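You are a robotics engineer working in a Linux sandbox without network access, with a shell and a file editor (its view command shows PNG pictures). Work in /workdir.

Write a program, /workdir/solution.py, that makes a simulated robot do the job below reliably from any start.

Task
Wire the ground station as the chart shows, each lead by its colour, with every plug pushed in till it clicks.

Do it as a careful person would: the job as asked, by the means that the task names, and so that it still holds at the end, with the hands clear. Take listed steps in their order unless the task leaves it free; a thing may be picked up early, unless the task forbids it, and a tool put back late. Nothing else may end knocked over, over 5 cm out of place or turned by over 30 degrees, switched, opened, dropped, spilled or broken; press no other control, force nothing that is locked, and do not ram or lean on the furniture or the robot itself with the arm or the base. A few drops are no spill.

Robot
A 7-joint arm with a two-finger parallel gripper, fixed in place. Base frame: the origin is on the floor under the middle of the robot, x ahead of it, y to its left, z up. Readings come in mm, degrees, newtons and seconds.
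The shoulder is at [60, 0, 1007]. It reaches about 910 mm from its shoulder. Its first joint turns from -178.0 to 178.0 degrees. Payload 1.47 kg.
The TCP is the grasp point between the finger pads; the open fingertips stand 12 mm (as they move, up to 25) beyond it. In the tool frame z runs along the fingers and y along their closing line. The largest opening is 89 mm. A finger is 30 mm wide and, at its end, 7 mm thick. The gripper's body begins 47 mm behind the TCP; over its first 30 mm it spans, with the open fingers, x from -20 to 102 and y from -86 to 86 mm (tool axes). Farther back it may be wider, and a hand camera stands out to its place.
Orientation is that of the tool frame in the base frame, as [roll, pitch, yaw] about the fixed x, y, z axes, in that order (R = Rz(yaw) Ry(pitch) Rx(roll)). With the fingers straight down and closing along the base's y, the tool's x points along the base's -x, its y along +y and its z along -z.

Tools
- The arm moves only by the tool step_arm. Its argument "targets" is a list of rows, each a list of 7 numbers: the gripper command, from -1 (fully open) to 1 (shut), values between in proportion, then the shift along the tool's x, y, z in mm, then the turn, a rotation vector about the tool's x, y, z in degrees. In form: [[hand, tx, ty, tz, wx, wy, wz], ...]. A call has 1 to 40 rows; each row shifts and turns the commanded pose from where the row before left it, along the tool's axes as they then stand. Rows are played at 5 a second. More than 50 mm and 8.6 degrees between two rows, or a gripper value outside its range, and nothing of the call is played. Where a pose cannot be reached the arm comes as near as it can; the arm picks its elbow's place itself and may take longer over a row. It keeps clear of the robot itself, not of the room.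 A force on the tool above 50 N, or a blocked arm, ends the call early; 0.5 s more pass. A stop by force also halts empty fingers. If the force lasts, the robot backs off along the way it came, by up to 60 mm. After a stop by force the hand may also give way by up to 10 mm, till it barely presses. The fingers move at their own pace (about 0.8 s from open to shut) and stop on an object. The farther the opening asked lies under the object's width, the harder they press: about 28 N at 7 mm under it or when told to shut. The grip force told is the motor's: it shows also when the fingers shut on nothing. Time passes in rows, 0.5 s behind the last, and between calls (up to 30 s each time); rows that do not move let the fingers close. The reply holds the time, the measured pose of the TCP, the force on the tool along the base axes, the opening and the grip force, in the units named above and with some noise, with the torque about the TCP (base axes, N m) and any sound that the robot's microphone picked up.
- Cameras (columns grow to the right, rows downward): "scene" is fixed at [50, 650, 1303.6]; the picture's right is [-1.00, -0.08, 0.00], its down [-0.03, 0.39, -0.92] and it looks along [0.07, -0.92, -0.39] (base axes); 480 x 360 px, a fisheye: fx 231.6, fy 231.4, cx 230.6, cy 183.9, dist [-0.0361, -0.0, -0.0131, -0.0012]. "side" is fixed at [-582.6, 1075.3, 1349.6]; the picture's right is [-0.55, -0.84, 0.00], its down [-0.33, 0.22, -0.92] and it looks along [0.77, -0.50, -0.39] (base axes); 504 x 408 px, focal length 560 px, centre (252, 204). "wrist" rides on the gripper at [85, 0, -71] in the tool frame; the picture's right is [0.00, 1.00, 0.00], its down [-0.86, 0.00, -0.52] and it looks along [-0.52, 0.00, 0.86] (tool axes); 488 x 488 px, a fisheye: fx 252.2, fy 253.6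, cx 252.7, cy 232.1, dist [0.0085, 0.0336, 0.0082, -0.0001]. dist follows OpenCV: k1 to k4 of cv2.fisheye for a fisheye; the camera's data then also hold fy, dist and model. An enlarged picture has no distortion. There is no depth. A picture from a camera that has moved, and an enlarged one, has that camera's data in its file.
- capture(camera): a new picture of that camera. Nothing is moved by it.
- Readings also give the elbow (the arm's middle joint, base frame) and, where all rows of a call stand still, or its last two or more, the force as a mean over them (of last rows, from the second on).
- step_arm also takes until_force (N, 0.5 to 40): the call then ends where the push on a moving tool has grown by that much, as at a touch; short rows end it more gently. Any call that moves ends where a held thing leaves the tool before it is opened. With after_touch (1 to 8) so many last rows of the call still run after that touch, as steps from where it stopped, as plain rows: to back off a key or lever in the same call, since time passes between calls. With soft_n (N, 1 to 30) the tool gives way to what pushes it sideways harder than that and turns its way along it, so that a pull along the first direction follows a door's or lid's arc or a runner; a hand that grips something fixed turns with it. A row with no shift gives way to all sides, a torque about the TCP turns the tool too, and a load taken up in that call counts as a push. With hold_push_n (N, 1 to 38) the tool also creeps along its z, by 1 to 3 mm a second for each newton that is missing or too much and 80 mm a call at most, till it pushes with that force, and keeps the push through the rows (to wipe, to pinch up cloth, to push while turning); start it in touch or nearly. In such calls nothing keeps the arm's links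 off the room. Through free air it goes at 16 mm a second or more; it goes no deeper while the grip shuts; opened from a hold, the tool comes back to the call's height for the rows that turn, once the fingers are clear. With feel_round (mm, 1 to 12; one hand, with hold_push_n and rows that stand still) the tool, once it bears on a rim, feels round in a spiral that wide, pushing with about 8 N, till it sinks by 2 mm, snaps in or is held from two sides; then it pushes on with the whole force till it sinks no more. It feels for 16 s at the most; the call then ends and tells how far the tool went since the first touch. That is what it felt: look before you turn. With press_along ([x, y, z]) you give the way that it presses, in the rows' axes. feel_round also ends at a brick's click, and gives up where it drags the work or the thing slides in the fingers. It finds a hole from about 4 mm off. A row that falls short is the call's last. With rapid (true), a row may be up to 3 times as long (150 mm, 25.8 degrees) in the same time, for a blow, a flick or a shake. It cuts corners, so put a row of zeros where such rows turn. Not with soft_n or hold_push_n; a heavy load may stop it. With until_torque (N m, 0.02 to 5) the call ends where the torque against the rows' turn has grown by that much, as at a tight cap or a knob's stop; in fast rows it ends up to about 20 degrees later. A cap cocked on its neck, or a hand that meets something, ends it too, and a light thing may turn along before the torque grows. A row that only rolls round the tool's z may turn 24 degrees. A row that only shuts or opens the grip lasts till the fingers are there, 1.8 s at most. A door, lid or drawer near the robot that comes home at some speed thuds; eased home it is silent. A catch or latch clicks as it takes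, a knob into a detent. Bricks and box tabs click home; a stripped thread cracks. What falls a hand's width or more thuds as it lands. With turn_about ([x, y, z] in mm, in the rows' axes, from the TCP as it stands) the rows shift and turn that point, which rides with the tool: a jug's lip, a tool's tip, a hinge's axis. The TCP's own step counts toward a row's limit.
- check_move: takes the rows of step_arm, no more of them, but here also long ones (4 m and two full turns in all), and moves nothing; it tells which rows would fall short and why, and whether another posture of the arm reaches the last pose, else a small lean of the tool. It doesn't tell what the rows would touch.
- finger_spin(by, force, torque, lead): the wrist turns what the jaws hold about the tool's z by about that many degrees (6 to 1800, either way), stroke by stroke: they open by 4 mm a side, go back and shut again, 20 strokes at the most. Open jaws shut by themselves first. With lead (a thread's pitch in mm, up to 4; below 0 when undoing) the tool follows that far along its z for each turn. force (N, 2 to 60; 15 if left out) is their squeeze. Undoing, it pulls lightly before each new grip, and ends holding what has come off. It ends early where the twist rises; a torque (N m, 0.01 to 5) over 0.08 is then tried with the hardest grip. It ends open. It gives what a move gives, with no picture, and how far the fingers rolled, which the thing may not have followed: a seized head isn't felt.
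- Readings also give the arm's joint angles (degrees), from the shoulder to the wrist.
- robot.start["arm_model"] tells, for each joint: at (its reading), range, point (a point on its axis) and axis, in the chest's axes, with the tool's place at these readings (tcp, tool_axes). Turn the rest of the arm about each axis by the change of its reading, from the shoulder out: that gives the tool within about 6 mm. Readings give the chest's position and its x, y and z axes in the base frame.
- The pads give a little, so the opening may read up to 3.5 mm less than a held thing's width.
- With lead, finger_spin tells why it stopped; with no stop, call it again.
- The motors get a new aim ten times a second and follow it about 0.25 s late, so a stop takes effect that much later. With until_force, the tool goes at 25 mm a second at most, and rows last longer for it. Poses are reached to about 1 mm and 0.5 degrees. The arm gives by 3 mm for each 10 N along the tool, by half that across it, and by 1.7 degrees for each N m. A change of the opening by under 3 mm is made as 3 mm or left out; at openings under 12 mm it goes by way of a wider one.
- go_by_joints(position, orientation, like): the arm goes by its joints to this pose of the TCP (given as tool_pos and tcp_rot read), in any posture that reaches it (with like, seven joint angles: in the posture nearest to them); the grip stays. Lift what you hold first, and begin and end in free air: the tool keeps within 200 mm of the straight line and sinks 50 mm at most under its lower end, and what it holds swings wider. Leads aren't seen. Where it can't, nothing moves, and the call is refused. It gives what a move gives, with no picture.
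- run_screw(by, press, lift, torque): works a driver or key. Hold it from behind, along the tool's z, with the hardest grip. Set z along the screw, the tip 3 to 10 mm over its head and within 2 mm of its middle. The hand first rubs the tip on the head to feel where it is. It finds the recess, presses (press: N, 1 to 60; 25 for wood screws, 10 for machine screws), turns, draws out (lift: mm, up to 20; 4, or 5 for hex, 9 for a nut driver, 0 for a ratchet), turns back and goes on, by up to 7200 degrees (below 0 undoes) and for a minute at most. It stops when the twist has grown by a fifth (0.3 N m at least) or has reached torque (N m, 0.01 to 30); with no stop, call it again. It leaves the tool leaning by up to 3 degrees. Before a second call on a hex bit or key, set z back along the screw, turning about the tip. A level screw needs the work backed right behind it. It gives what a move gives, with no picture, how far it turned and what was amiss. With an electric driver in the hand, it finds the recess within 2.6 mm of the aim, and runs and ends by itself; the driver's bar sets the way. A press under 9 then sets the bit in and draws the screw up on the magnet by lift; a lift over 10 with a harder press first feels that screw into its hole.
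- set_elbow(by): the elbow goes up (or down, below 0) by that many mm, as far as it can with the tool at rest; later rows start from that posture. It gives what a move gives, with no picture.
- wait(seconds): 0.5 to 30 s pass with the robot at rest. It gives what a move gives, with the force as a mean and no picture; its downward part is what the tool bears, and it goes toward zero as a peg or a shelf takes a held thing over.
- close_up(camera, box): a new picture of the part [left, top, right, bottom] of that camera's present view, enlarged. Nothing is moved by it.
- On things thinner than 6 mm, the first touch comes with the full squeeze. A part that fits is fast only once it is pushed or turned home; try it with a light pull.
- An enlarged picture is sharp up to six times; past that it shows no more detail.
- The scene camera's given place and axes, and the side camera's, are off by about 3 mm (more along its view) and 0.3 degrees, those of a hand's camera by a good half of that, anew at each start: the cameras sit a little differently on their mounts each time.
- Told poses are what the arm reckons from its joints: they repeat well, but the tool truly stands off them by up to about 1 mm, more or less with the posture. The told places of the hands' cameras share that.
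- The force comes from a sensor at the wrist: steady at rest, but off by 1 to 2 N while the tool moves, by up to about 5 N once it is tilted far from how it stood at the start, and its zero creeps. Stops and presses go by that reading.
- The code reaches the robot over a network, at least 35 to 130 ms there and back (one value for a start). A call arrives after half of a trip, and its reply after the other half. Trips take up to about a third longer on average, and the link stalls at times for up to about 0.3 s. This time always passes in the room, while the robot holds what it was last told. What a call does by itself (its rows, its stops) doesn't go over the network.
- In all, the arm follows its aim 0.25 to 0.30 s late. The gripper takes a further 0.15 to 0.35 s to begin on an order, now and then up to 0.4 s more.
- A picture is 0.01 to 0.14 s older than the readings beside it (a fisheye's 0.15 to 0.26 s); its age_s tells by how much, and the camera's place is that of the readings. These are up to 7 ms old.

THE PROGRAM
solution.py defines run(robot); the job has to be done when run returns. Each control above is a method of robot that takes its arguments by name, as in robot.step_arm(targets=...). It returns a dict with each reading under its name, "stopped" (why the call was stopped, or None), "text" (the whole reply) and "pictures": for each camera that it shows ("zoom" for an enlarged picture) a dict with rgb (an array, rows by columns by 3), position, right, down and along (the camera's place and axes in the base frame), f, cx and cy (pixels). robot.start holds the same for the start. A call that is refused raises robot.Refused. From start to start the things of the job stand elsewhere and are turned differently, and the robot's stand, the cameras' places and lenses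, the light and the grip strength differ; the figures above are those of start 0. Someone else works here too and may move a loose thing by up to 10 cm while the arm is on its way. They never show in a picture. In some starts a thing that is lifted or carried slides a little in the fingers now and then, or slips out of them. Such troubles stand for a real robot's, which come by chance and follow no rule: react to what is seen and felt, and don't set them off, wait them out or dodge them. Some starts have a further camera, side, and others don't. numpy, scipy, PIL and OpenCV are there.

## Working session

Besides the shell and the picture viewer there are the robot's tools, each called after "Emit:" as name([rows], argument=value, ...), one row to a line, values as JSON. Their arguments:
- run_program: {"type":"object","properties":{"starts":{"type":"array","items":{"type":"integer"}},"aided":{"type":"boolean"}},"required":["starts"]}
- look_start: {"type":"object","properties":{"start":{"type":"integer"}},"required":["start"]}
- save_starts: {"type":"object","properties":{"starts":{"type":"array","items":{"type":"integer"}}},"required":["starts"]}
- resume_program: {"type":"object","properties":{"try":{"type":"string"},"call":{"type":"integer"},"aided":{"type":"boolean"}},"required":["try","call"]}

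Start 0 reads:
time_s: 0.0
tool_pos: [238.8, 353.4, 1052.5]
tcp_rot: [-179.9, 0.0, -180.0]
contact_force: [0.0, 0.0, 0.0]
moment: [0.0, 0.0, 0.0]
grip_width: 88.8
finger_force: 0.0
joint angles: [59.7, -16.2, 3.0, 119.5, 0.8, 76.7, -117.6]
elbow: [42.1, -26.0, 1303.1]
chest position: [0.1, 0.1, 1007.0]
chest axes: [[1.0, 0.0, 0.0], [0.0, 1.0, 0.0], [0.0, 0.0, 1.0]]
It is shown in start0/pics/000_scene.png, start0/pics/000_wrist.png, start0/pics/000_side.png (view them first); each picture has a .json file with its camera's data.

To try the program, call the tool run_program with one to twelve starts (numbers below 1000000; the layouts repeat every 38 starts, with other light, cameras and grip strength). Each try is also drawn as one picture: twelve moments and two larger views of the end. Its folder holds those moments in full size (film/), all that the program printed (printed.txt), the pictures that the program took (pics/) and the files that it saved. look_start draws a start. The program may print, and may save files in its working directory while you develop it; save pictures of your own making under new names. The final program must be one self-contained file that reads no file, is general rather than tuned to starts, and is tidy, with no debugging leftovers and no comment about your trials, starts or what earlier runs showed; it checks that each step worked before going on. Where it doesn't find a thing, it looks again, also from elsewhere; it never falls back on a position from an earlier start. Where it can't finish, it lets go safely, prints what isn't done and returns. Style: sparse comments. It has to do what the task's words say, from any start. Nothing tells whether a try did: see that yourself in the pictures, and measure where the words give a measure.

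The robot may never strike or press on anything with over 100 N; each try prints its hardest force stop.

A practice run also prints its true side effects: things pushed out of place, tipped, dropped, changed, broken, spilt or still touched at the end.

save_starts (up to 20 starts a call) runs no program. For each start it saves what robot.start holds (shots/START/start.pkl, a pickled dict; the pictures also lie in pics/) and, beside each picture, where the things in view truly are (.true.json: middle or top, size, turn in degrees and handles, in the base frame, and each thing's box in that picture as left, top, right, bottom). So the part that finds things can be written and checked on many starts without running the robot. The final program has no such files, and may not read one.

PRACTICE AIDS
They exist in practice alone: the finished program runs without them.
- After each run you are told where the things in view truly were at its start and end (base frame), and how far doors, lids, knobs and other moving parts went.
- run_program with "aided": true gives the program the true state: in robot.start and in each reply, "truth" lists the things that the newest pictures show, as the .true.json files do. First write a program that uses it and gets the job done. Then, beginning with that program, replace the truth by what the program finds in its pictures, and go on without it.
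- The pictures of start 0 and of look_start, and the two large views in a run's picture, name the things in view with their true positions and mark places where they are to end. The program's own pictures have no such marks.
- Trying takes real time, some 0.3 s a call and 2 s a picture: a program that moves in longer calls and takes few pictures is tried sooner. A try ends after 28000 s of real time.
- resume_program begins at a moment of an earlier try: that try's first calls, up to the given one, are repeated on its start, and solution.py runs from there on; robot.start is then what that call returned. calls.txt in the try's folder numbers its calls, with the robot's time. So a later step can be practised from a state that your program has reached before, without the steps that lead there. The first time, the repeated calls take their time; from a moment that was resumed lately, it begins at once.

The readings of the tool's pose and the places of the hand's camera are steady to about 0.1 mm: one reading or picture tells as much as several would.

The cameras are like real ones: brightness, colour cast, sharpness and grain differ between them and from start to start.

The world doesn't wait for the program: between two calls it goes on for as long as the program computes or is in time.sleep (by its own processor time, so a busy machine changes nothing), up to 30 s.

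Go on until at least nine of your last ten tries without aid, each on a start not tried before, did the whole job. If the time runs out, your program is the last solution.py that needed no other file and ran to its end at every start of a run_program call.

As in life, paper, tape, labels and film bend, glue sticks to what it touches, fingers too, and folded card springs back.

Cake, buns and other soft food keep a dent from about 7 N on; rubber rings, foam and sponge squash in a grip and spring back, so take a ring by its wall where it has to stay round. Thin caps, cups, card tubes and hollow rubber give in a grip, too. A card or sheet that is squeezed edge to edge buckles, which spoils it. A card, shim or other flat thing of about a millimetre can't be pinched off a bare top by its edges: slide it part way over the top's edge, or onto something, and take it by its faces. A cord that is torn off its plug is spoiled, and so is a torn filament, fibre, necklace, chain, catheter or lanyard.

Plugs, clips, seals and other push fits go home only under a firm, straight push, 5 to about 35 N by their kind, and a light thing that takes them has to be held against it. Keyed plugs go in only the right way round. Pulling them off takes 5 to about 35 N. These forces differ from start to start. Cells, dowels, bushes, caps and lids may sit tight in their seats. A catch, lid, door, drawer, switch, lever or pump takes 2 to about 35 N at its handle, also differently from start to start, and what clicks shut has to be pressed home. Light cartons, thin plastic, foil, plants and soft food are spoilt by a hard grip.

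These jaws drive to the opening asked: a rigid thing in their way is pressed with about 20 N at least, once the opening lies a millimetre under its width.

```bash
cd /workdir; ls -laR . | head -50; cat start0/pics/*.json; nproc; free -g; python3 -c "import cv2, scipy, numpy; print(cv2.__version__, scipy.__version__, numpy.__version__)"
```

```text
.:
total 16
drwxr-xr-x  4 agent agent 4096 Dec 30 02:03 .
drwxr-xr-x 22 root  root  4096 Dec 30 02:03 ..
drwxr-xr-x  2 agent agent 4096 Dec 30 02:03 pics
drwxr-xr-x  3 agent agent 4096 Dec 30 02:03 start0

./pics:
total 8
drwxr-xr-x 2 agent agent 4096 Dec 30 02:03 .
drwxr-xr-x 4 agent agent 4096 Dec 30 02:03 ..

./start0:
total 12
drwxr-xr-x 3 agent agent 4096 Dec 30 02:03 .
drwxr-xr-x 4 agent agent 4096 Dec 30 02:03 ..
drwxr-xr-x 2 agent agent 4096 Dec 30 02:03 pics

./start0/pics:
total 912
drwxr-xr-x 2 agent agent   4096 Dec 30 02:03 .
drwxr-xr-x 3 agent agent   4096 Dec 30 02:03 ..
-rw-r--r-- 1 agent agent    272 Jan  1  1970 000_scene.json
-rw-r--r-- 1 agent agent 263223 Jan  1  1970 000_scene.png
-rw-r--r-- 1 agent agent    196 Jan  1  1970 000_side.json
-rw-r--r-- 1 agent agent 315563 Jan  1  1970 000_side.png
-rw-r--r-- 1 agent agent    265 Jan  1  1970 000_wrist.json
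-rw-r--r-- 1 agent agent 325825 Jan  1  1970 000_wrist.png
{"position": [50.0, 650.0, 1303.6], "right": [-0.9972, -0.0754, 0.0], "down": [-0.0297, 0.3925, -0.9193], "along": [0.0693, -0.9167, -0.3936], "f": 231.6, "cx": 230.6, "cy": 183.9, "fy": 231.4, "dist": [-0.0361, -0.0, -0.0131, -0.0012], "model": "fisheye", "age_s": 0.185}{"position": [-582.6, 1075.3, 1349.6], "right": [-0.5488, -0.836, 0.0], "down": [-0.3276, 0.2151, -0.92], "along": [0.7691, -0.5049, -0.3919], "f": 560.5, "cx": 252.0, "cy": 204.0, "age_s": 0.106}{"position": [154.6, 353.9, 1123.6], "right": [0.0006, 1.0, -0.0009], "down": [0.855, 0.0, 0.5186], "along": [0.5186, -0.0011, -0.855], "f": 252.2, "cx": 252.7, "cy": 232.1, "fy": 253.6, "dist": [0.0085, 0.0336, 0.0082, -0.0001], "model": "fisheye", "age_s": 0.233}2
               total        used        free      shared  buff/cache   available
Mem:               3           0           3           0           0           3
Swap:              0           0           0
4.12.0 1.16.1 2.3.5
```

View /workdir/start0/pics/000_scene.png

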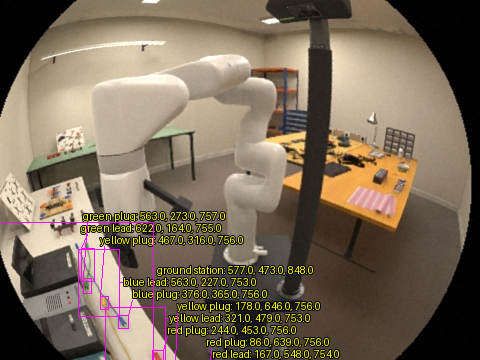

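View /workdir/start0/pics/000_wrist.png

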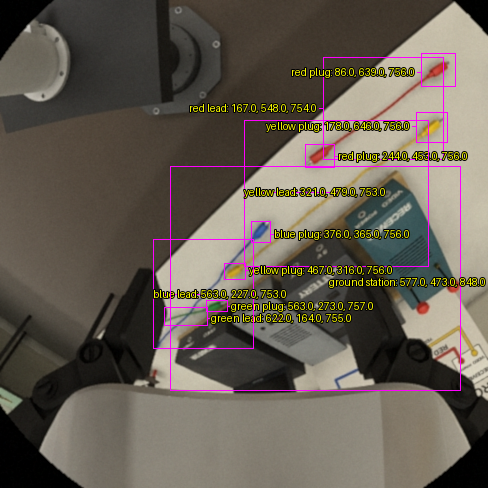

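View /workdir/start0/pics/000_side.png

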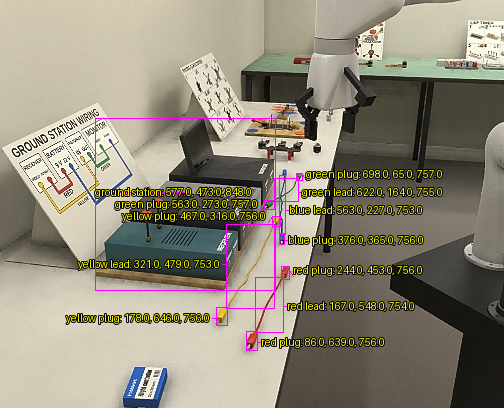

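Emit:
save_starts(starts=[0,1,2,3,4,5,6,7,8,9,10,11,12,13,14,15,16,17,18,19])

```text
shots/0: start.pkl, pics/000_scene.true.json, pics/000_wrist.true.json, pics/000_side.true.json
shots/1: start.pkl, pics/000_scene.true.json, pics/000_wrist.true.json, pics/000_side.true.json
shots/2: start.pkl, pics/000_scene.true.json, pics/000_wrist.true.json, pics/000_side.true.json
shots/3: start.pkl, pics/000_scene.true.json, pics/000_wrist.true.json, pics/000_side.true.json
shots/4: start.pkl, pics/000_scene.true.json, pics/000_wrist.true.json, pics/000_side.true.json
shots/5: start.pkl, pics/000_scene.true.json, pics/000_wrist.true.json, pics/000_side.true.json
shots/6: start.pkl, pics/000_scene.true.json, pics/000_wrist.true.json, pics/000_side.true.json
shots/7: start.pkl, pics/000_scene.true.json, pics/000_wrist.true.json, pics/000_side.true.json
shots/8: start.pkl, pics/000_scene.true.json, pics/000_wrist.true.json, pics/000_side.true.json
shots/9: start.pkl, pics/000_scene.true.json, pics/000_wrist.true.json, pics/000_side.true.json
shots/10: start.pkl, pics/000_scene.true.json, pics/000_wrist.true.json, pics/000_side.true.json
shots/11: start.pkl, pics/000_scene.true.json, pics/000_wrist.true.json, pics/000_side.true.json
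shots/12: start.pkl, pics/000_scene.true.json, pics/000_wrist.true.json, pics/000_side.true.json
shots/13: start.pkl, pics/000_scene.true.json, pics/000_wrist.true.json, pics/000_side.true.json
shots/14: start.pkl, pics/000_scene.true.json, pics/000_wrist.true.json, pics/000_side.true.json
shots/15: start.pkl, pics/000_scene.true.json, pics/000_wrist.true.json, pics/000_side.true.json
shots/16: start.pkl, pics/000_scene.true.json, pics/000_wrist.true.json, pics/000_side.true.json
shots/17: start.pkl, pics/000_scene.true.json, pics/000_wrist.true.json, pics/000_side.true.json
shots/18: start.pkl, pics/000_scene.true.json, pics/000_wrist.true.json, pics/000_side.true.json
shots/19: start.pkl, pics/000_scene.true.json, pics/000_wrist.true.json, pics/000_side.true.json
```

Emit:
save_starts(starts=[20,21,22,23,24,25,26,27,28,29,30,31,32,33,34,35,36,37])

```text
shots/20: start.pkl, pics/000_scene.true.json, pics/000_wrist.true.json, pics/000_side.true.json
shots/21: start.pkl, pics/000_scene.true.json, pics/000_wrist.true.json, pics/000_side.true.json
shots/22: start.pkl, pics/000_scene.true.json, pics/000_wrist.true.json, pics/000_side.true.json
shots/23: start.pkl, pics/000_scene.true.json, pics/000_wrist.true.json, pics/000_side.true.json
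shots/24: start.pkl, pics/000_scene.true.json, pics/000_wrist.true.json, pics/000_side.true.json
shots/25: start.pkl, pics/000_scene.true.json, pics/000_wrist.true.json, pics/000_side.true.json
shots/26: start.pkl, pics/000_scene.true.json, pics/000_wrist.true.json, pics/000_side.true.json
shots/27: start.pkl, pics/000_scene.true.json, pics/000_wrist.true.json, pics/000_side.true.json
shots/28: start.pkl, pics/000_scene.true.json, pics/000_wrist.true.json, pics/000_side.true.json
shots/29: start.pkl, pics/000_scene.true.json, pics/000_wrist.true.json, pics/000_side.true.json
shots/30: start.pkl, pics/000_scene.true.json, pics/000_wrist.true.json, pics/000_side.true.json
shots/31: start.pkl, pics/000_scene.true.json, pics/000_wrist.true.json, pics/000_side.true.json
shots/32: start.pkl, pics/000_scene.true.json, pics/000_wrist.true.json, pics/000_side.true.json
shots/33: start.pkl, pics/000_scene.true.json, pics/000_wrist.true.json, pics/000_side.true.json
shots/34: start.pkl, pics/000_scene.true.json, pics/000_wrist.true.json, pics/000_side.true.json
shots/35: start.pkl, pics/000_scene.true.json, pics/000_wrist.true.json, pics/000_side.true.json
shots/36: start.pkl, pics/000_scene.true.json, pics/000_wrist.true.json, pics/000_side.true.json
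shots/37: start.pkl, pics/000_scene.true.json, pics/000_wrist.true.json, pics/000_side.true.json
```

```bash
cd /workdir; ls shots/0/pics; cat shots/0/pics/000_side.true.json; echo; cat shots/0/pics/000_wrist.true.json; python3 -c "
import pickle
d=pickle.load(open('shots/0/start.pkl','rb'))
for k,v in d.items():
    if k!='pictures': print(k, v)
    else: print({c:{a:(b if a!='rgb' else b.shape) for a,b in p.items()} for c,p in v.items()})
"
```

```text
000_scene.json
000_scene.png
000_scene.true.json
000_side.json
000_side.png
000_side.true.json
000_wrist.json
000_wrist.png
000_wrist.true.json
{"time_s": 0.0, "things": [{"name": "red lead", "centre": [167.0, 548.0, 754.0], "corners": [[229.0, 470.0, 756.0], [229.0, 470.0, 756.0], [100.0, 622.0, 756.0], [100.0, 622.0, 756.0]], "top_z": 757.0, "box": [255, 277, 283, 332]}, {"name": "red plug", "centre": [86.0, 639.0, 756.0], "size": [13.0, 13.0, 48.0], "yaw": 40.0, "tilt": 90, "foot_top_z": [750.0, 763.0], "box": [246, 331, 257, 350]}, {"name": "red plug", "centre": [244.0, 453.0, 756.0], "size": [13.0, 13.0, 48.0], "yaw": -140.0, "tilt": 90, "foot_top_z": [750.0, 763.0], "box": [281, 266, 289, 279]}, {"name": "yellow lead", "centre": [321.0, 479.0, 753.0], "corners": [[451.0, 334.0, 757.0], [451.0, 334.0, 757.0], [195.0, 628.0, 757.0], [195.0, 628.0, 757.0]], "top_z": 757.0, "box": [226, 224, 274, 308]}, {"name": "yellow plug", "centre": [178.0, 646.0, 756.0], "size": [13.0, 13.0, 53.0], "yaw": 41.0, "tilt": 90, "foot_top_z": [750.0, 763.0], "box": [216, 307, 227, 325]}, {"name": "yellow plug", "centre": [467.0, 316.0, 756.0], "size": [13.0, 13.0, 53.0], "yaw": -139.0, "tilt": 90, "foot_top_z": [750.0, 763.0], "box": [272, 216, 280, 226]}, {"name": "green lead", "centre": [622.0, 164.0, 755.0], "corners": [[682.0, 84.0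, 756.0], [682.0, 84.0, 756.0], [574.0, 251.0, 758.0], [574.0, 251.0, 758.0]], "top_z": 758.0, "box": [274, 178, 298, 201]}, {"name": "green plug", "centre": [563.0, 273.0, 757.0], "size": [13.0, 13.0, 53.0], "yaw": 28.0, "tilt": 88, "foot_top_z": [749.0, 765.0], "box": [264, 200, 274, 209]}, {"name": "green plug", "centre": [698.0, 65.0, 757.0], "size": [13.0, 13.0, 53.0], "yaw": -140.0, "tilt": 91, "foot_top_z": [750.0, 763.0], "box": [296, 173, 302, 180]}, {"name": "blue lead", "centre": [563.0, 227.0, 753.0], "corners": [[393.0, 352.0, 756.0], [728.0, 98.0, 756.0], [728.0, 98.0, 756.0], [393.0, 352.0, 756.0]], "top_z": 756.0, "box": [279, 175, 285, 234]}, {"name": "blue plug", "centre": [376.0, 365.0, 756.0], "size": [13.0, 13.0, 48.0], "yaw": 53.0, "tilt": 90, "foot_top_z": [750.0, 763.0], "box": [279, 233, 284, 244]}, {"name": "ground station", "centre": [577.0, 473.0, 848.0], "size": [620.0, 280.0, 196.0], "yaw": -45.0, "tilt": 0, "foot_top_z": [750.0, 946.0], "box": [95, 118, 275, 290]}]}
{"time_s": 0.0, "things": [{"name": "red lead", "centre": [167.0, 548.0, 754.0], "corners": [[229.0, 470.0, 756.0], [229.0, 470.0, 756.0], [100.0, 622.0, 756.0], [100.0, 622.0, 756.0]], "top_z": 757.0, "box": [323, 57, 443, 159]}, {"name": "red plug", "centre": [86.0, 639.0, 756.0], "size": [13.0, 13.0, 48.0], "yaw": 40.0, "tilt": 90, "foot_top_z": [750.0, 763.0], "box": [421, 53, 455, 86]}, {"name": "red plug", "centre": [244.0, 453.0, 756.0], "size": [13.0, 13.0, 48.0], "yaw": -140.0, "tilt": 90, "foot_top_z": [750.0, 763.0], "box": [305, 144, 334, 167]}, {"name": "yellow lead", "centre": [321.0, 479.0, 753.0], "corners": [[451.0, 334.0, 757.0], [451.0, 334.0, 757.0], [195.0, 628.0, 757.0], [195.0, 628.0, 757.0]], "top_z": 757.0, "box": [244, 120, 428, 266]}, {"name": "yellow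 plug", "centre": [178.0, 646.0, 756.0], "size": [13.0, 13.0, 53.0], "yaw": 41.0, "tilt": 90, "foot_top_z": [750.0, 763.0], "box": [416, 112, 447, 142]}, {"name": "yellow plug", "centre": [467.0, 316.0, 756.0], "size": [13.0, 13.0, 53.0], "yaw": -139.0, "tilt": 90, "foot_top_z": [750.0, 763.0], "box": [224, 263, 245, 279]}, {"name": "green lead", "centre": [622.0, 164.0, 755.0], "corners": [[682.0, 84.0, 756.0], [682.0, 84.0, 756.0], [574.0, 251.0, 758.0], [574.0, 251.0, 758.0]], "top_z": 758.0, "box": [164, 307, 207, 325]}, {"name": "green plug", "centre": [563.0, 273.0, 757.0], "size": [13.0, 13.0, 53.0], "yaw": 28.0, "tilt": 88, "foot_top_z": [749.0, 765.0], "box": [206, 300, 227, 311]}, {"name": "green plug", "centre": [698.0, 65.0, 757.0], "size": [13.0, 13.0, 53.0], "yaw": -140.0, "tilt": 91, "foot_top_z": [750.0, 763.0]}, {"name": "blue lead", "centre": [563.0, 227.0, 753.0], "corners": [[393.0, 352.0, 756.0], [728.0, 98.0, 756.0], [728.0, 98.0, 756.0], [393.0, 352.0, 756.0]], "top_z": 756.0, "box": [153, 239, 253, 348]}, {"name": "blue plug", "centre": [376.0, 365.0, 756.0], "size": [13.0, 13.0, 48.0], "yaw": 53.0, "tilt": 90, "foot_top_z": [750.0, 763.0], "box": [251, 221, 270, 242]}, {"name": "ground station", "centre": [577.0, 473.0, 848.0], "size": [620.0, 280.0, 196.0], "yaw": -45.0, "tilt": 0, "foot_top_z": [750.0, 946.0], "box": [170, 166, 460, 390]}]}stopped None
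text time_s: 0.0
tool_pos: [238.8, 353.4, 1052.5]
tcp_rot: [-179.9, 0.0, -180.0]
contact_force: [0.0, 0.0, 0.0]
moment: [0.0, 0.0, 0.0]
grip_width: 88.8
finger_force: 0.0
joint angles: [59.7, -16.2, 3.0, 119.5, 0.8, 76.7, -117.6]
elbow: [42.1, -26.0, 1303.1]
chest position: [0.1, 0.1, 1007.0]
chest axes: [[1.0, 0.0, 0.0], [0.0, 1.0, 0.0], [0.0, 0.0, 1.0]]
time_s 0.0
tool_pos [238.8, 353.4, 1052.5]
tcp_rot [-179.9, 0.0, -180.0]
contact_force [0.0, 0.0, 0.0]
moment [0.0, 0.0, 0.0]
grip_width 88.8
finger_force 0.0
joint angles [59.7, -16.2, 3.0, 119.5, 0.8, 76.7, -117.6]
elbow [42.1, -26.0, 1303.1]
chest position [0.1, 0.1, 1007.0]
chest axes [[1.0, 0.0, 0.0], [0.0, 1.0, 0.0], [0.0, 0.0, 1.0]]
{'scene': {'position': array([  50. ,  650. , 1303.6]), 'right': array([-0.9972, -0.0754,  0.    ]), 'down': array([-0.0297,  0.3925, -0.9193]), 'along': array([ 0.0693, -0.9167, -0.3936]), 'f': 231.6, 'cx': 230.6, 'cy': 183.9, 'fy': 231.4, 'dist': array([-0.0361, -0.    , -0.0131, -0.0012]), 'model': 'fisheye', 'age_s': 0.185, 'rgb': (360, 480, 3)}, 'wrist': {'position': array([ 154.6,  353.9, 1123.6]), 'right': array([ 6.e-04,  1.e+00, -9.e-04]), 'down': array([0.855 , 0.    , 0.5186]), 'along': array([ 0.5186, -0.0011, -0.855 ]), 'f': 252.2, 'cx': 252.7, 'cy': 232.1, 'fy': 253.6, 'dist': array([ 0.0085,  0.0336,  0.0082, -0.0001]), 'model': 'fisheye', 'age_s': 0.233, 'rgb': (488, 488, 3)}, 'side': {'position': array([-582.6, 1075.3, 1349.6]), 'right': array([-0.5488, -0.836 ,  0.    ]), 'down': array([-0.3276,  0.2151, -0.92  ]), 'along': array([ 0.7691, -0.5049, -0.3919]), 'f': 560.5, 'cx': 252.0, 'cy': 204.0, 'age_s': 0.106, 'rgb': (408, 504, 3)}}
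arm_model {'at': [59.73, -16.16, 2.98, 119.5, 0.81, 76.69, -117.59], 'range': [[-175.0, 175.0], [-116.0, 118.0], [-175.0, 175.0], [-3.0, 181.0], [-175.0, 175.0], [-95.0, 178.0], [-175.0, 175.0]], 'point': [[60.0, 0.0, 0.0], [60.0, 0.0, 0.0], [18.9, -70.4, 281.4], [41.9, -25.5, 296.0], [203.6, 286.2, 292.3], [203.6, 286.2, 292.3], [238.8, 353.4, 195.2]], 'axis': [[0.0, 0.0, 1.0], [-0.8637, 0.504, 0.0], [-0.1402, -0.2403, 0.9605], [-0.8877, 0.4602, -0.0145], [0.4508, 0.8622, -0.2311], [-0.8863, 0.4632, -0.0007], [0.0002, -0.0011, -1.0]], 'slides': [False, False, False, False, False, False, False], 'tcp': [238.8, 353.3, 45.4], 'tool_axes': [[-1.0, 0.0, -0.0002], [0.0, 1.0, -0.0011], [0.0002, -0.0011, -1.0]]}
```

```bash
cd /workdir; cat > ov.py <<'E'
import json,glob,pickle,numpy as np
for s in range(38):
    th={}
    for f in glob.glob(f'shots/{s}/pics/*.true.json'):
        for t in json.load(open(f))['things']:
            th[(t['name'],tuple(t['centre']))]=t
    d=pickle.load(open(f'shots/{s}/start.pkl','rb'))
    print(s,d['tool_pos'],d['tcp_rot'],list(d['pictures']),d['chest position'],d['arm_model']['point'][0], d['joint angles'])
    for k,t in sorted(th.items()):
        if 'lead' in k[0]: continue
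        print('    ',k[0],t['centre'],t.get('size'),t.get('yaw'),t.get('tilt'), 'r=%.0f'%np.hypot(t['centre'][0]-60,t['centre'][1]))
E
python3 ov.py | head -150; python3 ov.py | grep -v plug
```

```text
0 [238.8, 353.4, 1052.5] [-179.9, 0.0, -180.0] ['scene', 'wrist', 'side'] [0.1, 0.1, 1007.0] [60.0, 0.0, 0.0] [59.7, -16.2, 3.0, 119.5, 0.8, 76.7, -117.6]
     blue plug [376.0, 365.0, 756.0] [13.0, 13.0, 48.0] 53.0 90 r=483
     green plug [563.0, 273.0, 757.0] [13.0, 13.0, 53.0] 28.0 88 r=572
     green plug [698.0, 65.0, 757.0] [13.0, 13.0, 53.0] -140.0 91 r=641
     ground station [577.0, 473.0, 848.0] [620.0, 280.0, 196.0] -45.0 0 r=701
     red plug [86.0, 639.0, 756.0] [13.0, 13.0, 48.0] 40.0 90 r=640
     red plug [244.0, 453.0, 756.0] [13.0, 13.0, 48.0] -140.0 90 r=489
     yellow plug [178.0, 646.0, 756.0] [13.0, 13.0, 53.0] 41.0 90 r=657
     yellow plug [467.0, 316.0, 756.0] [13.0, 13.0, 53.0] -139.0 90 r=515
1 [413.6, -6.5, 1052.4] [-179.9, 0.0, 180.0] ['scene', 'wrist', 'side'] [-0.1, -0.2, 1007.0] [60.0, 0.0, 0.0] [-82.5, -55.0, 51.7, 123.1, 40.3, 96.4, 139.0]
     blue plug [387.0, 251.0, 756.0] [13.0, 13.0, 48.0] 48.0 90 r=412
     blue plug [732.0, -60.0, 756.0] [13.0, 13.0, 48.0] -132.0 90 r=675
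     green plug [541.0, 217.0, 756.0] [13.0, 13.0, 53.0] 50.0 90 r=528
     green plug [733.0, 57.0, 756.0] [13.0, 13.0, 53.0] -130.0 90 r=675
     red plug [168.0, 678.0, 756.0] [13.0, 13.0, 48.0] 31.0 90 r=687
     red plug [293.0, 468.0, 756.0] [13.0, 13.0, 48.0] -149.0 90 r=523
     yellow plug [135.0, 613.0, 756.0] [13.0, 13.0, 53.0] 43.0 90 r=618
     yellow plug [433.0, 290.0, 756.0] [13.0, 13.0, 53.0] -137.0 90 r=472
2 [432.9, -98.8, 1112.7] [-180.0, 0.0, 180.0] ['scene', 'wrist', 'side'] [-0.1, 0.2, 1006.9] [60.0, 0.0, 0.0] [-34.5, -18.0, 16.0, 110.5, 4.9, 86.9, 160.4]
     blue plug [362.0, 181.0, 756.0] [13.0, 13.0, 48.0] 48.0 90 r=352
     blue plug [710.0, -127.0, 756.0] [13.0, 13.0, 48.0] -132.0 90 r=662
     green plug [578.0, 85.0, 756.0] [13.0, 13.0, 53.0] 54.0 90 r=525
     green plug [780.0, -62.0, 756.0] [13.0, 13.0, 53.0] -126.0 90 r=723
     red plug [151.0, 460.0, 756.0] [13.0, 13.0, 48.0] 42.0 90 r=469
     red plug [316.0, 279.0, 756.0] [13.0, 13.0, 48.0] -138.0 90 r=379
     yellow plug [197.0, 515.0, 756.0] [13.0, 13.0, 53.0] 37.0 90 r=533
     yellow plug [460.0, 164.0, 756.0] [13.0, 13.0, 53.0] -143.0 90 r=432
3 [422.6, 68.3, 1130.1] [180.0, 0.1, 179.9] ['scene', 'wrist', 'side'] [-0.0, -0.0, 1007.1] [60.0, 0.0, 0.0] [84.4, -38.2, -48.2, 108.2, -27.8, 98.3, -141.2]
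     blue plug [307.0, 384.0, 756.0] [13.0, 13.0, 48.0] 43.0 90 r=457
     blue plug [625.0, 49.0, 757.0] [13.0, 13.0, 48.0] -128.0 90 r=567
     green plug [392.0, 280.0, 757.0] [13.0, 13.0, 53.0] 53.0 89 r=434
     green plug [606.0, 155.0, 756.0] [13.0, 13.0, 53.0] -114.0 90 r=568
     red plug [2.0, 674.0, 756.0] [13.0, 13.0, 48.0] 42.0 90 r=676
     red plug [160.0, 487.0, 756.0] [13.0, 13.0, 48.0] -139.0 90 r=497
     yellow plug [29.0, 598.0, 756.0] [13.0, 13.0, 53.0] 54.0 90 r=599
     yellow plug [328.0, 278.0, 756.0] [13.0, 13.0, 53.0] -140.0 90 r=386
4 [367.2, 135.7, 1099.8] [180.0, 0.0, 180.0] ['scene', 'wrist', 'side'] [0.0, 0.2, 1006.8] [60.0, 0.0, 0.0] [68.4, -33.6, -31.3, 120.2, -16.7, 89.5, -138.3]
     blue plug [519.0, 145.0, 756.0] [13.0, 13.0, 48.0] 42.0 90 r=481
     green plug [637.0, 80.0, 756.0] [13.0, 13.0, 53.0] 58.0 90 r=583
     green plug [849.0, -51.0, 756.0] [13.0, 13.0, 53.0] -122.0 90 r=791
     red plug [235.0, 418.0, 756.0] [13.0, 13.0, 48.0] 40.0 90 r=453
     red plug [393.0, 232.0, 756.0] [13.0, 13.0, 48.0] -140.0 90 r=406
     yellow plug [344.0, 388.0, 756.0] [13.0, 13.0, 53.0] 33.0 90 r=481
     yellow plug [585.0, 20.0, 756.0] [13.0, 13.0, 53.0] -147.0 90 r=525
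5 [-161.8, -435.1, 1114.7] [-180.0, 0.0, -179.9] ['scene', 'wrist', 'side'] [0.0, 0.0, 1006.9] [60.0, 0.0, 0.0] [-115.3, 2.9, -1.8, 89.3, 0.1, 87.8, 62.8]
     blue plug [-126.0, -656.0, 756.0] [13.0, 13.0, 48.0] 134.0 90 r=682
     blue plug [206.0, -332.0, 756.0] [13.0, 13.0, 48.0] -46.0 90 r=363
     green plug [-92.0, -717.0, 756.0] [13.0, 13.0, 53.0] 130.0 90 r=733
     green plug [98.0, -556.0, 756.0] [13.0, 13.0, 53.0] -50.0 90 r=557
     red plug [289.0, -309.0, 756.0] [13.0, 13.0, 48.0] 146.0 90 r=385
     red plug [426.0, -106.0, 756.0] [13.0, 13.0, 48.0] -34.0 90 r=381
     yellow plug [191.0, -436.0, 756.0] [13.0, 13.0, 53.0] 125.0 90 r=455
     yellow plug [552.0, -185.0, 756.0] [13.0, 13.0, 53.0] -55.0 90 r=526
6 [360.6, 148.0, 1107.7] [180.0, 0.0, 180.0] ['scene', 'wrist', 'side'] [0.2, 0.1, 1007.0] [60.0, 0.0, 0.0] [64.7, -31.7, -27.2, 119.0, -13.9, 89.7, -138.9]
     blue plug [359.0, 329.0, 756.0] [13.0, 13.0, 48.0] 52.0 90 r=445
     blue plug [723.0, 40.0, 756.0] [13.0, 13.0, 48.0] -128.0 90 r=664
     green plug [613.0, 179.0, 756.0] [13.0, 13.0, 53.0] 60.0 90 r=581
     green plug [829.0, 55.0, 756.0] [13.0, 13.0, 53.0] -120.0 90 r=771
     red plug [119.0, 590.0, 756.0] [13.0, 13.0, 48.0] 48.0 90 r=593
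     red plug [302.0, 428.0, 756.0] [13.0, 13.0, 48.0] -132.0 90 r=492
     yellow plug [199.0, 618.0, 756.0] [13.0, 13.0, 53.0] 45.0 90 r=633
     yellow plug [511.0, 309.0, 756.0] [13.0, 13.0, 53.0] -135.0 90 r=547
7 [412.2, -3.2, 1089.0] [-180.0, 0.0, 180.0] ['scene', 'wrist', 'side'] [0.1, -0.2, 1007.1] [60.0, 0.0, 0.0] [75.5, -47.6, -48.1, 118.0, -33.6, 96.8, -145.9]
     blue plug [514.0, 100.0, 756.0] [13.0, 13.0, 48.0] 51.0 90 r=465
     blue plug [874.0, -194.0, 756.0] [13.0, 13.0, 48.0] -129.0 90 r=837
     green plug [582.0, -26.0, 756.0] [13.0, 13.0, 53.0] 50.0 90 r=523
     green plug [774.0, -184.0, 756.0] [13.0, 13.0, 53.0] -130.0 90 r=737
     ground station [602.0, 257.0, 848.0] [620.0, 280.0, 196.0] -44.0 0 r=600
     red plug [145.0, 463.0, 756.0] [13.0, 13.0, 48.0] 29.0 90 r=471
     red plug [262.0, 249.0, 756.0] [13.0, 13.0, 48.0] -151.0 90 r=321
     yellow plug [197.0, 398.0, 756.0] [13.0, 13.0, 53.0] 41.0 90 r=421
     yellow plug [486.0, 68.0, 756.0] [13.0, 13.0, 53.0] -139.0 90 r=431
8 [451.2, -80.2, 1049.1] [-180.0, 0.0, 180.0] ['scene', 'wrist', 'side'] [0.1, -0.0, 1006.9] [60.0, 0.0, 0.0] [-40.5, -17.3, 25.0, 119.3, 7.4, 76.5, 161.7]
     blue plug [381.0, 301.0, 756.0] [13.0, 13.0, 48.0] 36.0 90 r=440
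     blue plug [655.0, -75.0, 756.0] [13.0, 13.0, 48.0] -144.0 90 r=600
     green plug [630.0, 57.0, 756.0] [13.0, 13.0, 53.0] 63.0 90 r=573
     green plug [852.0, -56.0, 756.0] [13.0, 13.0, 53.0] -117.0 90 r=794
     red plug [131.0, 411.0, 756.0] [13.0, 13.0, 48.0] 43.0 90 r=417
     red plug [299.0, 233.0, 756.0] [13.0, 13.0, 48.0] -137.0 90 r=334
     yellow plug [215.0, 508.0, 756.0] [13.0, 13.0, 53.0] 35.0 90 r=531
     yellow plug [465.0, 147.0, 756.0] [13.0, 13.0, 53.0] -145.0 90 r=431
9 [226.6, 405.6, 1073.7] [-180.0, 0.1, -180.0] ['scene', 'wrist', 'side'] [-0.1, -0.1, 1007.1] [60.0, 0.0, 0.0] [66.9, -8.0, 0.7, 108.1, 0.0, 79.8, -112.4]
     blue plug [361.0, 230.0, 756.0] [13.0, 13.0, 48.0] 45.0 90 r=379
     blue plug [692.0, -96.0, 756.0] [13.0, 13.0, 48.0] -135.0 90 r=639
     controller box [111.0, 663.0, 759.0] [70.0, 52.0, 18.0] -37.0 0 r=665
     green plug [572.0, 71.0, 756.0] [13.0, 13.0, 53.0] 49.0 90 r=517
     green plug [760.0, -92.0, 756.0] [13.0, 13.0, 53.0] -131.0 90 r=706
     red plug [129.0, 472.0, 756.0] [13.0, 13.0, 48.0] 37.0 90 r=477
     red plug [275.0, 276.0, 756.0] [13.0, 13.0, 48.0] -143.0 90 r=350
     yellow plug [181.0, 472.0, 756.0] [13.0, 13.0, 53.0] 41.0 90 r=487
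     yellow plug [494.0, 170.0, 756.0] [13.0, 13.0, 53.0] -122.0 90 r=466
10 [111.0, 367.9, 1039.7] [-180.0, -0.1, -179.9] ['scene', 'wrist', 'side'] [0.0, 0.0, 1007.0] [60.0, 0.0, 0.0] [81.4, -20.9, 0.5, 125.7, 0.3, 75.2, -98.2]
     blue plug [507.0, 306.0, 756.0] [13.0, 13.0, 48.0] 49.0 90 r=542
     blue plug [855.0, 1.0, 757.0] [13.0, 13.0, 48.0] -126.0 89 r=795
     green plug [657.0, 156.0, 756.0] [13.0, 13.0, 53.0] 61.0 90 r=617
     red plug [229.0, 563.0, 756.0] [13.0, 13.0, 48.0] 48.0 90 r=588
     red plug [410.0, 398.0, 756.0] [13.0, 13.0, 48.0] -132.0 90 r=530
     yellow plug [284.0, 604.0, 756.0] [13.0, 13.0, 53.0] 44.0 90 r=644
     yellow plug [588.0, 288.0, 756.0] [13.0, 13.0, 53.0] -136.0 90 r=601
11 [410.9, 96.0, 1134.2] [179.9, 0.2, -179.9] ['scene', 'wrist', 'side'] [-0.1, 0.1, 1007.1] [60.0, 0.0, 0.0] [72.1, -30.2, -39.9, 109.3, -18.9, 94.4, -145.5]
     blue plug [349.0, 253.0, 756.0] [13.0, 13.0, 48.0] 55.0 90 r=384
     blue plug [730.0, -13.0, 756.0] [13.0, 13.0, 48.0] -125.0 90 r=670
     green plug [567.0, 154.0, 756.0] [13.0, 13.0, 53.0] 53.0 90 r=530
     green plug [765.0, 3.0, 756.0] [13.0, 13.0, 53.0] -127.0 90 r=705
     red plug [161.0, 498.0, 756.0] [13.0, 13.0, 48.0] 49.0 90 r=508
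     red plug [318.0, 314.0, 756.0] [13.0, 13.0, 48.0] -147.0 90 r=406
     yellow plug [221.0, 502.0, 756.0] [13.0, 13.0, 53.0] 40.0 90 r=527
     yellow plug [501.0, 164.0, 756.0] [13.0, 13.0, 53.0] -140.0 90 r=471
12 [385.7, -80.9, 1087.3] [180.0, 0.1, -179.9] ['scene', 'wrist', 'side'] [0.0, -0.0, 1007.1] [60.0, 0.0, 0.0] [-99.7, -59.5, 46.9, 119.3, 40.8, 105.4, 121.7]
     blue plug [422.0, 229.0, 756.0] [13.0, 13.0, 48.0] 56.0 90 r=428
     blue plug [810.0, -28.0, 756.0] [13.0, 13.0, 48.0] -125.0 90 r=751
     green plug [510.0, 134.0, 756.0] [13.0, 13.0, 53.0] -131.0 91 r=470
     green plug [698.0, -30.0, 756.0] [13.0, 13.0, 53.0] 51.0 91 r=639
     red plug [139.0, 478.0, 756.0] [13.0, 13.0, 48.0] 42.0 90 r=484
     red plug [302.0, 295.0, 756.0] [13.0, 13.0, 48.0] -138.0 90 r=382
     yellow plug [242.0, 593.0, 756.0] [13.0, 13.0, 53.0] 36.0 90 r=620
     yellow plug [499.0, 237.0, 756.0] [13.0, 13.0, 53.0] -144.0 90 r=499
13 [282.8, -334.4, 1083.6] [180.0, 0.0, -180.0] ['scene', 'wrist', 'side'] [0.1, 0.1, 1007.0] [60.0, 0.0, 0.0] [-56.0, -14.8, -0.2, 113.2, -0.1, 81.7, 123.8]
     blue plug [410.0, -90.0, 756.0] [13.0, 13.0, 48.0] 4.0 90 r=361
     blue plug [445.0, -553.0, 756.0] [13.0, 13.0, 48.0] -176.0 90 r=674
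     green plug [448.0, -329.0, 756.0] [13.0, 13.0, 53.0] 16.0 90 r=509
     green plug [516.0, -569.0, 756.0] [13.0, 13.0, 53.0] -164.0 90 r=729
     red plug [396.0, 13.0, 756.0] [13.0, 13.0, 48.0] 173.0 90 r=336
     red plug [427.0, 256.0, 756.0] [13.0, 13.0, 48.0] -7.0 90 r=447
     yellow plug [429.0, -172.0, 756.0] [13.0, 13.0, 53.0] 170.0 90 r=407
     yellow plug [503.0, 261.0, 756.0] [13.0, 13.0, 53.0] -10.0 90 r=514
14 [288.6, 434.4, 1052.7] [-180.0, 0.0, -179.9] ['scene', 'wrist', 'side'] [-0.0, -0.1, 1007.1] [60.0, 0.0, 0.0] [62.3, 2.2, 0.0, 100.3, 0.0, 77.5, -117.8]
     blue plug [277.0, 192.0, 756.0] [13.0, 13.0, 48.0] 46.0 90 r=290
     blue plug [611.0, -131.0, 756.0] [13.0, 13.0, 48.0] -134.0 90 r=566
     controller box [76.0, 627.0, 759.0] [70.0, 52.0, 18.0] -37.0 0 r=627
     green plug [567.0, 30.0, 756.0] [13.0, 13.0, 53.0] 47.0 90 r=508
     green plug [750.0, -139.0, 756.0] [13.0, 13.0, 53.0] -133.0 90 r=704
     red plug [99.0, 487.0, 756.0] [13.0, 13.0, 48.0] 35.0 90 r=489
     red plug [236.0, 285.0, 757.0] [13.0, 13.0, 48.0] -150.0 88 r=335
     yellow plug [91.0, 430.0, 756.0] [13.0, 13.0, 53.0] 53.0 90 r=431
     yellow plug [441.0, 165.0, 756.0] [13.0, 13.0, 53.0] -127.0 90 r=415
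15 [387.9, 265.6, 1133.8] [180.0, 0.1, -179.9] ['scene', 'wrist', 'side'] [-0.0, -0.2, 1007.0] [60.0, 0.0, 0.0] [39.9, -9.6, -0.8, 99.9, -0.2, 89.7, -140.9]
     blue plug [345.0, 201.0, 756.0] [13.0, 13.0, 48.0] 57.0 90 r=349
     blue plug [733.0, -40.0, 756.0] [13.0, 13.0, 48.0] -143.0 90 r=674
     green plug [518.0, 149.0, 757.0] [13.0, 13.0, 53.0] 45.0 88 r=482
     green plug [674.0, -45.0, 757.0] [13.0, 13.0, 53.0] -144.0 90 r=616
     ground station [596.0, 310.0, 848.0] [620.0, 280.0, 196.0] -45.0 0 r=619
     red plug [58.0, 468.0, 756.0] [13.0, 13.0, 48.0] 48.0 90 r=468
     red plug [239.0, 303.0, 756.0] [13.0, 13.0, 48.0] -132.0 90 r=352
     yellow plug [163.0, 548.0, 756.0] [13.0, 13.0, 53.0] 37.0 90 r=558
     yellow plug [429.0, 199.0, 756.0] [13.0, 13.0, 53.0] -143.0 90 r=419
16 [389.0, 219.0, 1051.0] [-179.9, 0.1, -179.9] ['scene', 'wrist', 'side'] [-0.1, 0.0, 1006.9] [60.0, 0.0, 0.0] [55.9, -17.5, -19.0, 119.9, -5.9, 76.7, -141.1]
     blue plug [309.0, 306.0, 756.0] [13.0, 13.0, 48.0] 46.0 90 r=395
     blue plug [641.0, -20.0, 756.0] [13.0, 13.0, 48.0] -135.0 90 r=581
     green plug [488.0, 214.0, 756.0] [13.0, 13.0, 53.0] 31.0 90 r=479
0 [238.8, 353.4, 1052.5] [-179.9, 0.0, -180.0] ['scene', 'wrist', 'side'] [0.1, 0.1, 1007.0] [60.0, 0.0, 0.0] [59.7, -16.2, 3.0, 119.5, 0.8, 76.7, -117.6]
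     ground station [577.0, 473.0, 848.0] [620.0, 280.0, 196.0] -45.0 0 r=701
1 [413.6, -6.5, 1052.4] [-179.9, 0.0, 180.0] ['scene', 'wrist', 'side'] [-0.1, -0.2, 1007.0] [60.0, 0.0, 0.0] [-82.5, -55.0, 51.7, 123.1, 40.3, 96.4, 139.0]
2 [432.9, -98.8, 1112.7] [-180.0, 0.0, 180.0] ['scene', 'wrist', 'side'] [-0.1, 0.2, 1006.9] [60.0, 0.0, 0.0] [-34.5, -18.0, 16.0, 110.5, 4.9, 86.9, 160.4]
3 [422.6, 68.3, 1130.1] [180.0, 0.1, 179.9] ['scene', 'wrist', 'side'] [-0.0, -0.0, 1007.1] [60.0, 0.0, 0.0] [84.4, -38.2, -48.2, 108.2, -27.8, 98.3, -141.2]
4 [367.2, 135.7, 1099.8] [180.0, 0.0, 180.0] ['scene', 'wrist', 'side'] [0.0, 0.2, 1006.8] [60.0, 0.0, 0.0] [68.4, -33.6, -31.3, 120.2, -16.7, 89.5, -138.3]
5 [-161.8, -435.1, 1114.7] [-180.0, 0.0, -179.9] ['scene', 'wrist', 'side'] [0.0, 0.0, 1006.9] [60.0, 0.0, 0.0] [-115.3, 2.9, -1.8, 89.3, 0.1, 87.8, 62.8]
6 [360.6, 148.0, 1107.7] [180.0, 0.0, 180.0] ['scene', 'wrist', 'side'] [0.2, 0.1, 1007.0] [60.0, 0.0, 0.0] [64.7, -31.7, -27.2, 119.0, -13.9, 89.7, -138.9]
7 [412.2, -3.2, 1089.0] [-180.0, 0.0, 180.0] ['scene', 'wrist', 'side'] [0.1, -0.2, 1007.1] [60.0, 0.0, 0.0] [75.5, -47.6, -48.1, 118.0, -33.6, 96.8, -145.9]
     ground station [602.0, 257.0, 848.0] [620.0, 280.0, 196.0] -44.0 0 r=600
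8 [451.2, -80.2, 1049.1] [-180.0, 0.0, 180.0] ['scene', 'wrist', 'side'] [0.1, -0.0, 1006.9] [60.0, 0.0, 0.0] [-40.5, -17.3, 25.0, 119.3, 7.4, 76.5, 161.7]
9 [226.6, 405.6, 1073.7] [-180.0, 0.1, -180.0] ['scene', 'wrist', 'side'] [-0.1, -0.1, 1007.1] [60.0, 0.0, 0.0] [66.9, -8.0, 0.7, 108.1, 0.0, 79.8, -112.4]
     controller box [111.0, 663.0, 759.0] [70.0, 52.0, 18.0] -37.0 0 r=665
10 [111.0, 367.9, 1039.7] [-180.0, -0.1, -179.9] ['scene', 'wrist', 'side'] [0.0, 0.0, 1007.0] [60.0, 0.0, 0.0] [81.4, -20.9, 0.5, 125.7, 0.3, 75.2, -98.2]
11 [410.9, 96.0, 1134.2] [179.9, 0.2, -179.9] ['scene', 'wrist', 'side'] [-0.1, 0.1, 1007.1] [60.0, 0.0, 0.0] [72.1, -30.2, -39.9, 109.3, -18.9, 94.4, -145.5]
12 [385.7, -80.9, 1087.3] [180.0, 0.1, -179.9] ['scene', 'wrist', 'side'] [0.0, -0.0, 1007.1] [60.0, 0.0, 0.0] [-99.7, -59.5, 46.9, 119.3, 40.8, 105.4, 121.7]
13 [282.8, -334.4, 1083.6] [180.0, 0.0, -180.0] ['scene', 'wrist', 'side'] [0.1, 0.1, 1007.0] [60.0, 0.0, 0.0] [-56.0, -14.8, -0.2, 113.2, -0.1, 81.7, 123.8]
14 [288.6, 434.4, 1052.7] [-180.0, 0.0, -179.9] ['scene', 'wrist', 'side'] [-0.0, -0.1, 1007.1] [60.0, 0.0, 0.0] [62.3, 2.2, 0.0, 100.3, 0.0, 77.5, -117.8]
     controller box [76.0, 627.0, 759.0] [70.0, 52.0, 18.0] -37.0 0 r=627
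15 [387.9, 265.6, 1133.8] [180.0, 0.1, -179.9] ['scene', 'wrist', 'side'] [-0.0, -0.2, 1007.0] [60.0, 0.0, 0.0] [39.9, -9.6, -0.8, 99.9, -0.2, 89.7, -140.9]
     ground station [596.0, 310.0, 848.0] [620.0, 280.0, 196.0] -45.0 0 r=619
16 [389.0, 219.0, 1051.0] [-179.9, 0.1, -179.9] ['scene', 'wrist', 'side'] [-0.1, 0.0, 1006.9] [60.0, 0.0, 0.0] [55.9, -17.5, -19.0, 119.9, -5.9, 76.7, -141.1]
     ground station [523.0, 419.0, 848.0] [620.0, 280.0, 196.0] -41.0 0 r=624
17 [452.7, 13.3, 1069.4] [-180.0, 0.0, 180.0] ['scene', 'wrist', 'side'] [-0.1, 0.1, 1007.0] [60.0, 0.0, 0.0] [81.5, -41.2, -56.3, 115.0, -33.2, 90.8, -147.5]
18 [381.4, -97.9, 1062.2] [180.0, -0.1, -179.9] ['scene', 'wrist', 'side'] [0.1, 0.1, 1007.0] [60.0, 0.0, 0.0] [-102.9, -62.5, 48.6, 123.3, 43.2, 103.7, 117.2]
19 [397.4, -72.5, 1095.7] [180.0, 0.0, -180.0] ['scene', 'wrist', 'side'] [0.1, 0.0, 1007.1] [60.0, 0.0, 0.0] [-95.8, -54.9, 47.8, 116.8, 38.5, 103.3, 127.0]
20 [132.0, 334.7, 1054.7] [180.0, 0.0, -179.9] ['scene', 'wrist', 'side'] [-0.0, 0.1, 1007.0] [60.0, 0.0, 0.0] [77.6, -26.7, 0.2, 127.9, 0.1, 78.7, -102.3]
21 [372.8, 382.3, 1067.3] [-179.9, 0.0, -179.5] ['scene', 'wrist', 'side'] [-0.0, 0.1, 1006.8] [60.0, 0.0, 0.0] [49.8, 3.0, 0.9, 96.9, -0.1, 80.2, -129.7]
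     ground station [676.0, 405.0, 848.0] [620.0, 280.0, 196.0] -49.0 0 r=737
22 [265.2, 268.9, 1037.6] [-179.9, 0.0, -179.9] ['scene', 'wrist', 'side'] [0.1, 0.1, 1007.0] [60.0, 0.0, 0.0] [52.3, -27.5, 0.3, 131.3, 0.1, 76.2, -127.5]
23 [199.0, 325.9, 1125.1] [-180.0, 0.0, 180.0] ['scene', 'wrist', 'side'] [-0.0, 0.1, 1007.2] [60.0, 0.0, 0.0] [67.2, -22.7, -0.2, 113.2, -0.1, 89.5, -113.0]
24 [180.9, 320.7, 1043.4] [180.0, 0.0, 180.0] ['scene', 'wrist', 'side'] [-0.1, 0.2, 1006.9] [60.0, 0.0, 0.0] [70.5, -26.6, -0.9, 129.8, -0.4, 76.8, -110.3]
25 [409.4, -249.9, 1117.9] [180.0, 0.0, -179.9] ['scene', 'wrist', 'side'] [0.0, 0.0, 1006.9] [60.0, 0.0, 0.0] [-38.6, -8.7, 2.7, 101.6, 0.4, 87.1, 144.0]
26 [356.5, 397.8, 1098.0] [180.0, 0.0, -180.0] ['scene', 'wrist', 'side'] [-0.1, 0.0, 1007.1] [60.0, 0.0, 0.0] [52.8, 3.9, 0.5, 90.8, -0.1, 85.2, -126.7]
27 [389.7, 40.6, 1113.2] [-179.9, -0.2, 179.9] ['scene', 'wrist', 'side'] [-0.2, -0.1, 1007.0] [60.0, 0.0, 0.0] [77.4, -45.8, -42.7, 116.6, -29.4, 99.4, -140.4]
     ground station [527.0, 334.0, 848.0] [620.0, 280.0, 196.0] -50.0 0 r=574
28 [380.1, 375.4, 1101.1] [-180.0, 0.0, -179.9] ['scene', 'wrist', 'side'] [0.1, -0.1, 1007.1] [60.0, 0.0, 0.0] [49.2, 3.4, 0.3, 91.0, 0.0, 85.6, -130.5]
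     ground station [553.0, 314.0, 848.0] [620.0, 280.0, 196.0] -45.0 0 r=585
     wiring chart [697.0, 550.0, 883.0] [420.0, 193.0, 265.0] -44.0 0 r=842
29 [413.7, 207.9, 1029.5] [180.0, 0.0, -180.0] ['scene', 'wrist', 'side'] [0.1, -0.1, 1007.0] [60.0, 0.0, 0.0] [54.2, -14.3, -21.3, 120.5, -5.4, 72.9, -144.9]
     controller box [497.0, 490.0, 759.0] [70.0, 52.0, 18.0] -82.0 0 r=657
     ground station [600.0, -109.0, 848.0] [620.0, 280.0, 196.0] -87.0 0 r=551
30 [445.5, -122.6, 1105.1] [-180.0, 0.0, 180.0] ['scene', 'wrist', 'side'] [-0.0, -0.2, 1006.9] [60.0, 0.0, 0.0] [-43.5, -15.2, 21.9, 108.8, 5.6, 85.4, 157.2]
31 [391.0, 19.9, 1127.7] [179.8, 0.1, 180.0] ['scene', 'wrist', 'side'] [0.0, 0.0, 1007.3] [60.0, 0.0, 0.0] [85.2, -52.6, -44.1, 112.9, -35.2, 106.6, -136.8]
32 [368.1, 133.6, 1125.0] [180.0, 0.0, -180.0] ['scene', 'wrist', 'side'] [0.1, -0.1, 1007.0] [60.0, 0.0, 0.0] [70.0, -33.0, -31.7, 115.4, -16.7, 93.4, -138.4]
33 [167.9, 488.7, 1092.5] [180.0, 0.0, 179.9] ['scene', 'wrist', 'side'] [0.0, 0.0, 1007.0] [60.0, 0.0, 0.0] [77.1, 4.7, 0.5, 90.7, -0.1, 84.6, -102.4]
34 [212.9, 308.9, 1029.1] [-180.0, 0.0, -179.9] ['scene', 'wrist', 'side'] [0.1, 0.0, 1007.0] [60.0, 0.0, 0.0] [63.8, -26.1, -0.1, 131.7, -0.1, 74.5, -116.3]
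     controller box [111.0, 592.0, 759.0] [70.0, 52.0, 18.0] -37.0 0 r=594
35 [405.1, 94.4, 1072.0] [179.9, 0.1, -180.0] ['scene', 'wrist', 'side'] [-0.2, -0.0, 1007.0] [60.0, 0.0, 0.0] [70.3, -34.0, -40.6, 121.7, -21.5, 85.6, -143.5]
36 [458.2, -162.8, 1128.8] [-180.0, -0.1, -179.9] ['scene', 'wrist', 'side'] [0.1, -0.1, 1007.1] [60.0, 0.0, 0.0] [-56.0, -9.5, 30.1, 99.1, 4.7, 89.3, 153.6]
37 [405.9, -48.3, 1132.7] [180.0, 0.0, -179.9] ['scene', 'wrist', 'side'] [0.1, -0.1, 1006.9] [60.0, 0.0, 0.0] [-90.5, -48.8, 46.7, 109.5, 34.7, 105.4, 134.8]
     ground station [658.0, -80.0, 848.0] [620.0, 280.0, 196.0] -84.0 0 r=603Traceback (most recent call last):
  File "/workdir/ov.py", line 11, in <module>
    print('    ',k[0],t['centre'],t.get('size'),t.get('yaw'),t.get('tilt'), 'r=%.0f'%np.hypot(t['centre'][0]-60,t['centre'][1]))
    ~~~~~^^^^^^^^^^^^^^^^^^^^^^^^^^^^^^^^^^^^^^^^^^^^^^^^^^^^^^^^^^^^^^^^^^^^^^^^^^^^^^^^^^^^^^^^^^^^^^^^^^^^^^^^^^^^^^^^^^^^^^^
BrokenPipeError: [Errno 32] Broken pipe
```

```bash
cd /workdir; cat > mont.py <<'E'
import sys,cv2,numpy as np
def mont(files,out,cols=4,w=488):
    ims=[]
    for f in files:
        im=cv2.imread(f)
        if im is None: im=np.zeros((w,w,3),np.uint8)
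        im=cv2.resize(im,(w,int(im.shape[0]*w/im.shape[1])),interpolation=cv2.INTER_AREA if im.shape[1]>w else cv2.INTER_CUBIC)
        cv2.putText(im,f[-28:],(2,12),0,0.45,(0,255,255),1)
        ims.append(im)
    h=max(i.shape[0] for i in ims)
    ims=[np.pad(i,((0,h-i.shape[0]),(0,0),(0,0))) for i in ims]
    while len(ims)%cols: ims.append(np.zeros_like(ims[0]))
    cv2.imwrite(out,np.vstack([np.hstack(ims[i:i+cols]) for i in range(0,len(ims),cols)]))
if __name__=='__main__':
    mont(sys.argv[4:],sys.argv[1],int(sys.argv[2]),int(sys.argv[3]))
E
python3 mont.py /tmp/a.png 4 488 shots/{0,1,2,3,4,5,6,7,8,9,10,11}/pics/000_wrist.png;python3 mont.py /tmp/b.png 4 488 shots/{0,1,2,3,4,5,6,7,8,9,10,11}/pics/000_side.png
```

```text
(no output)
```

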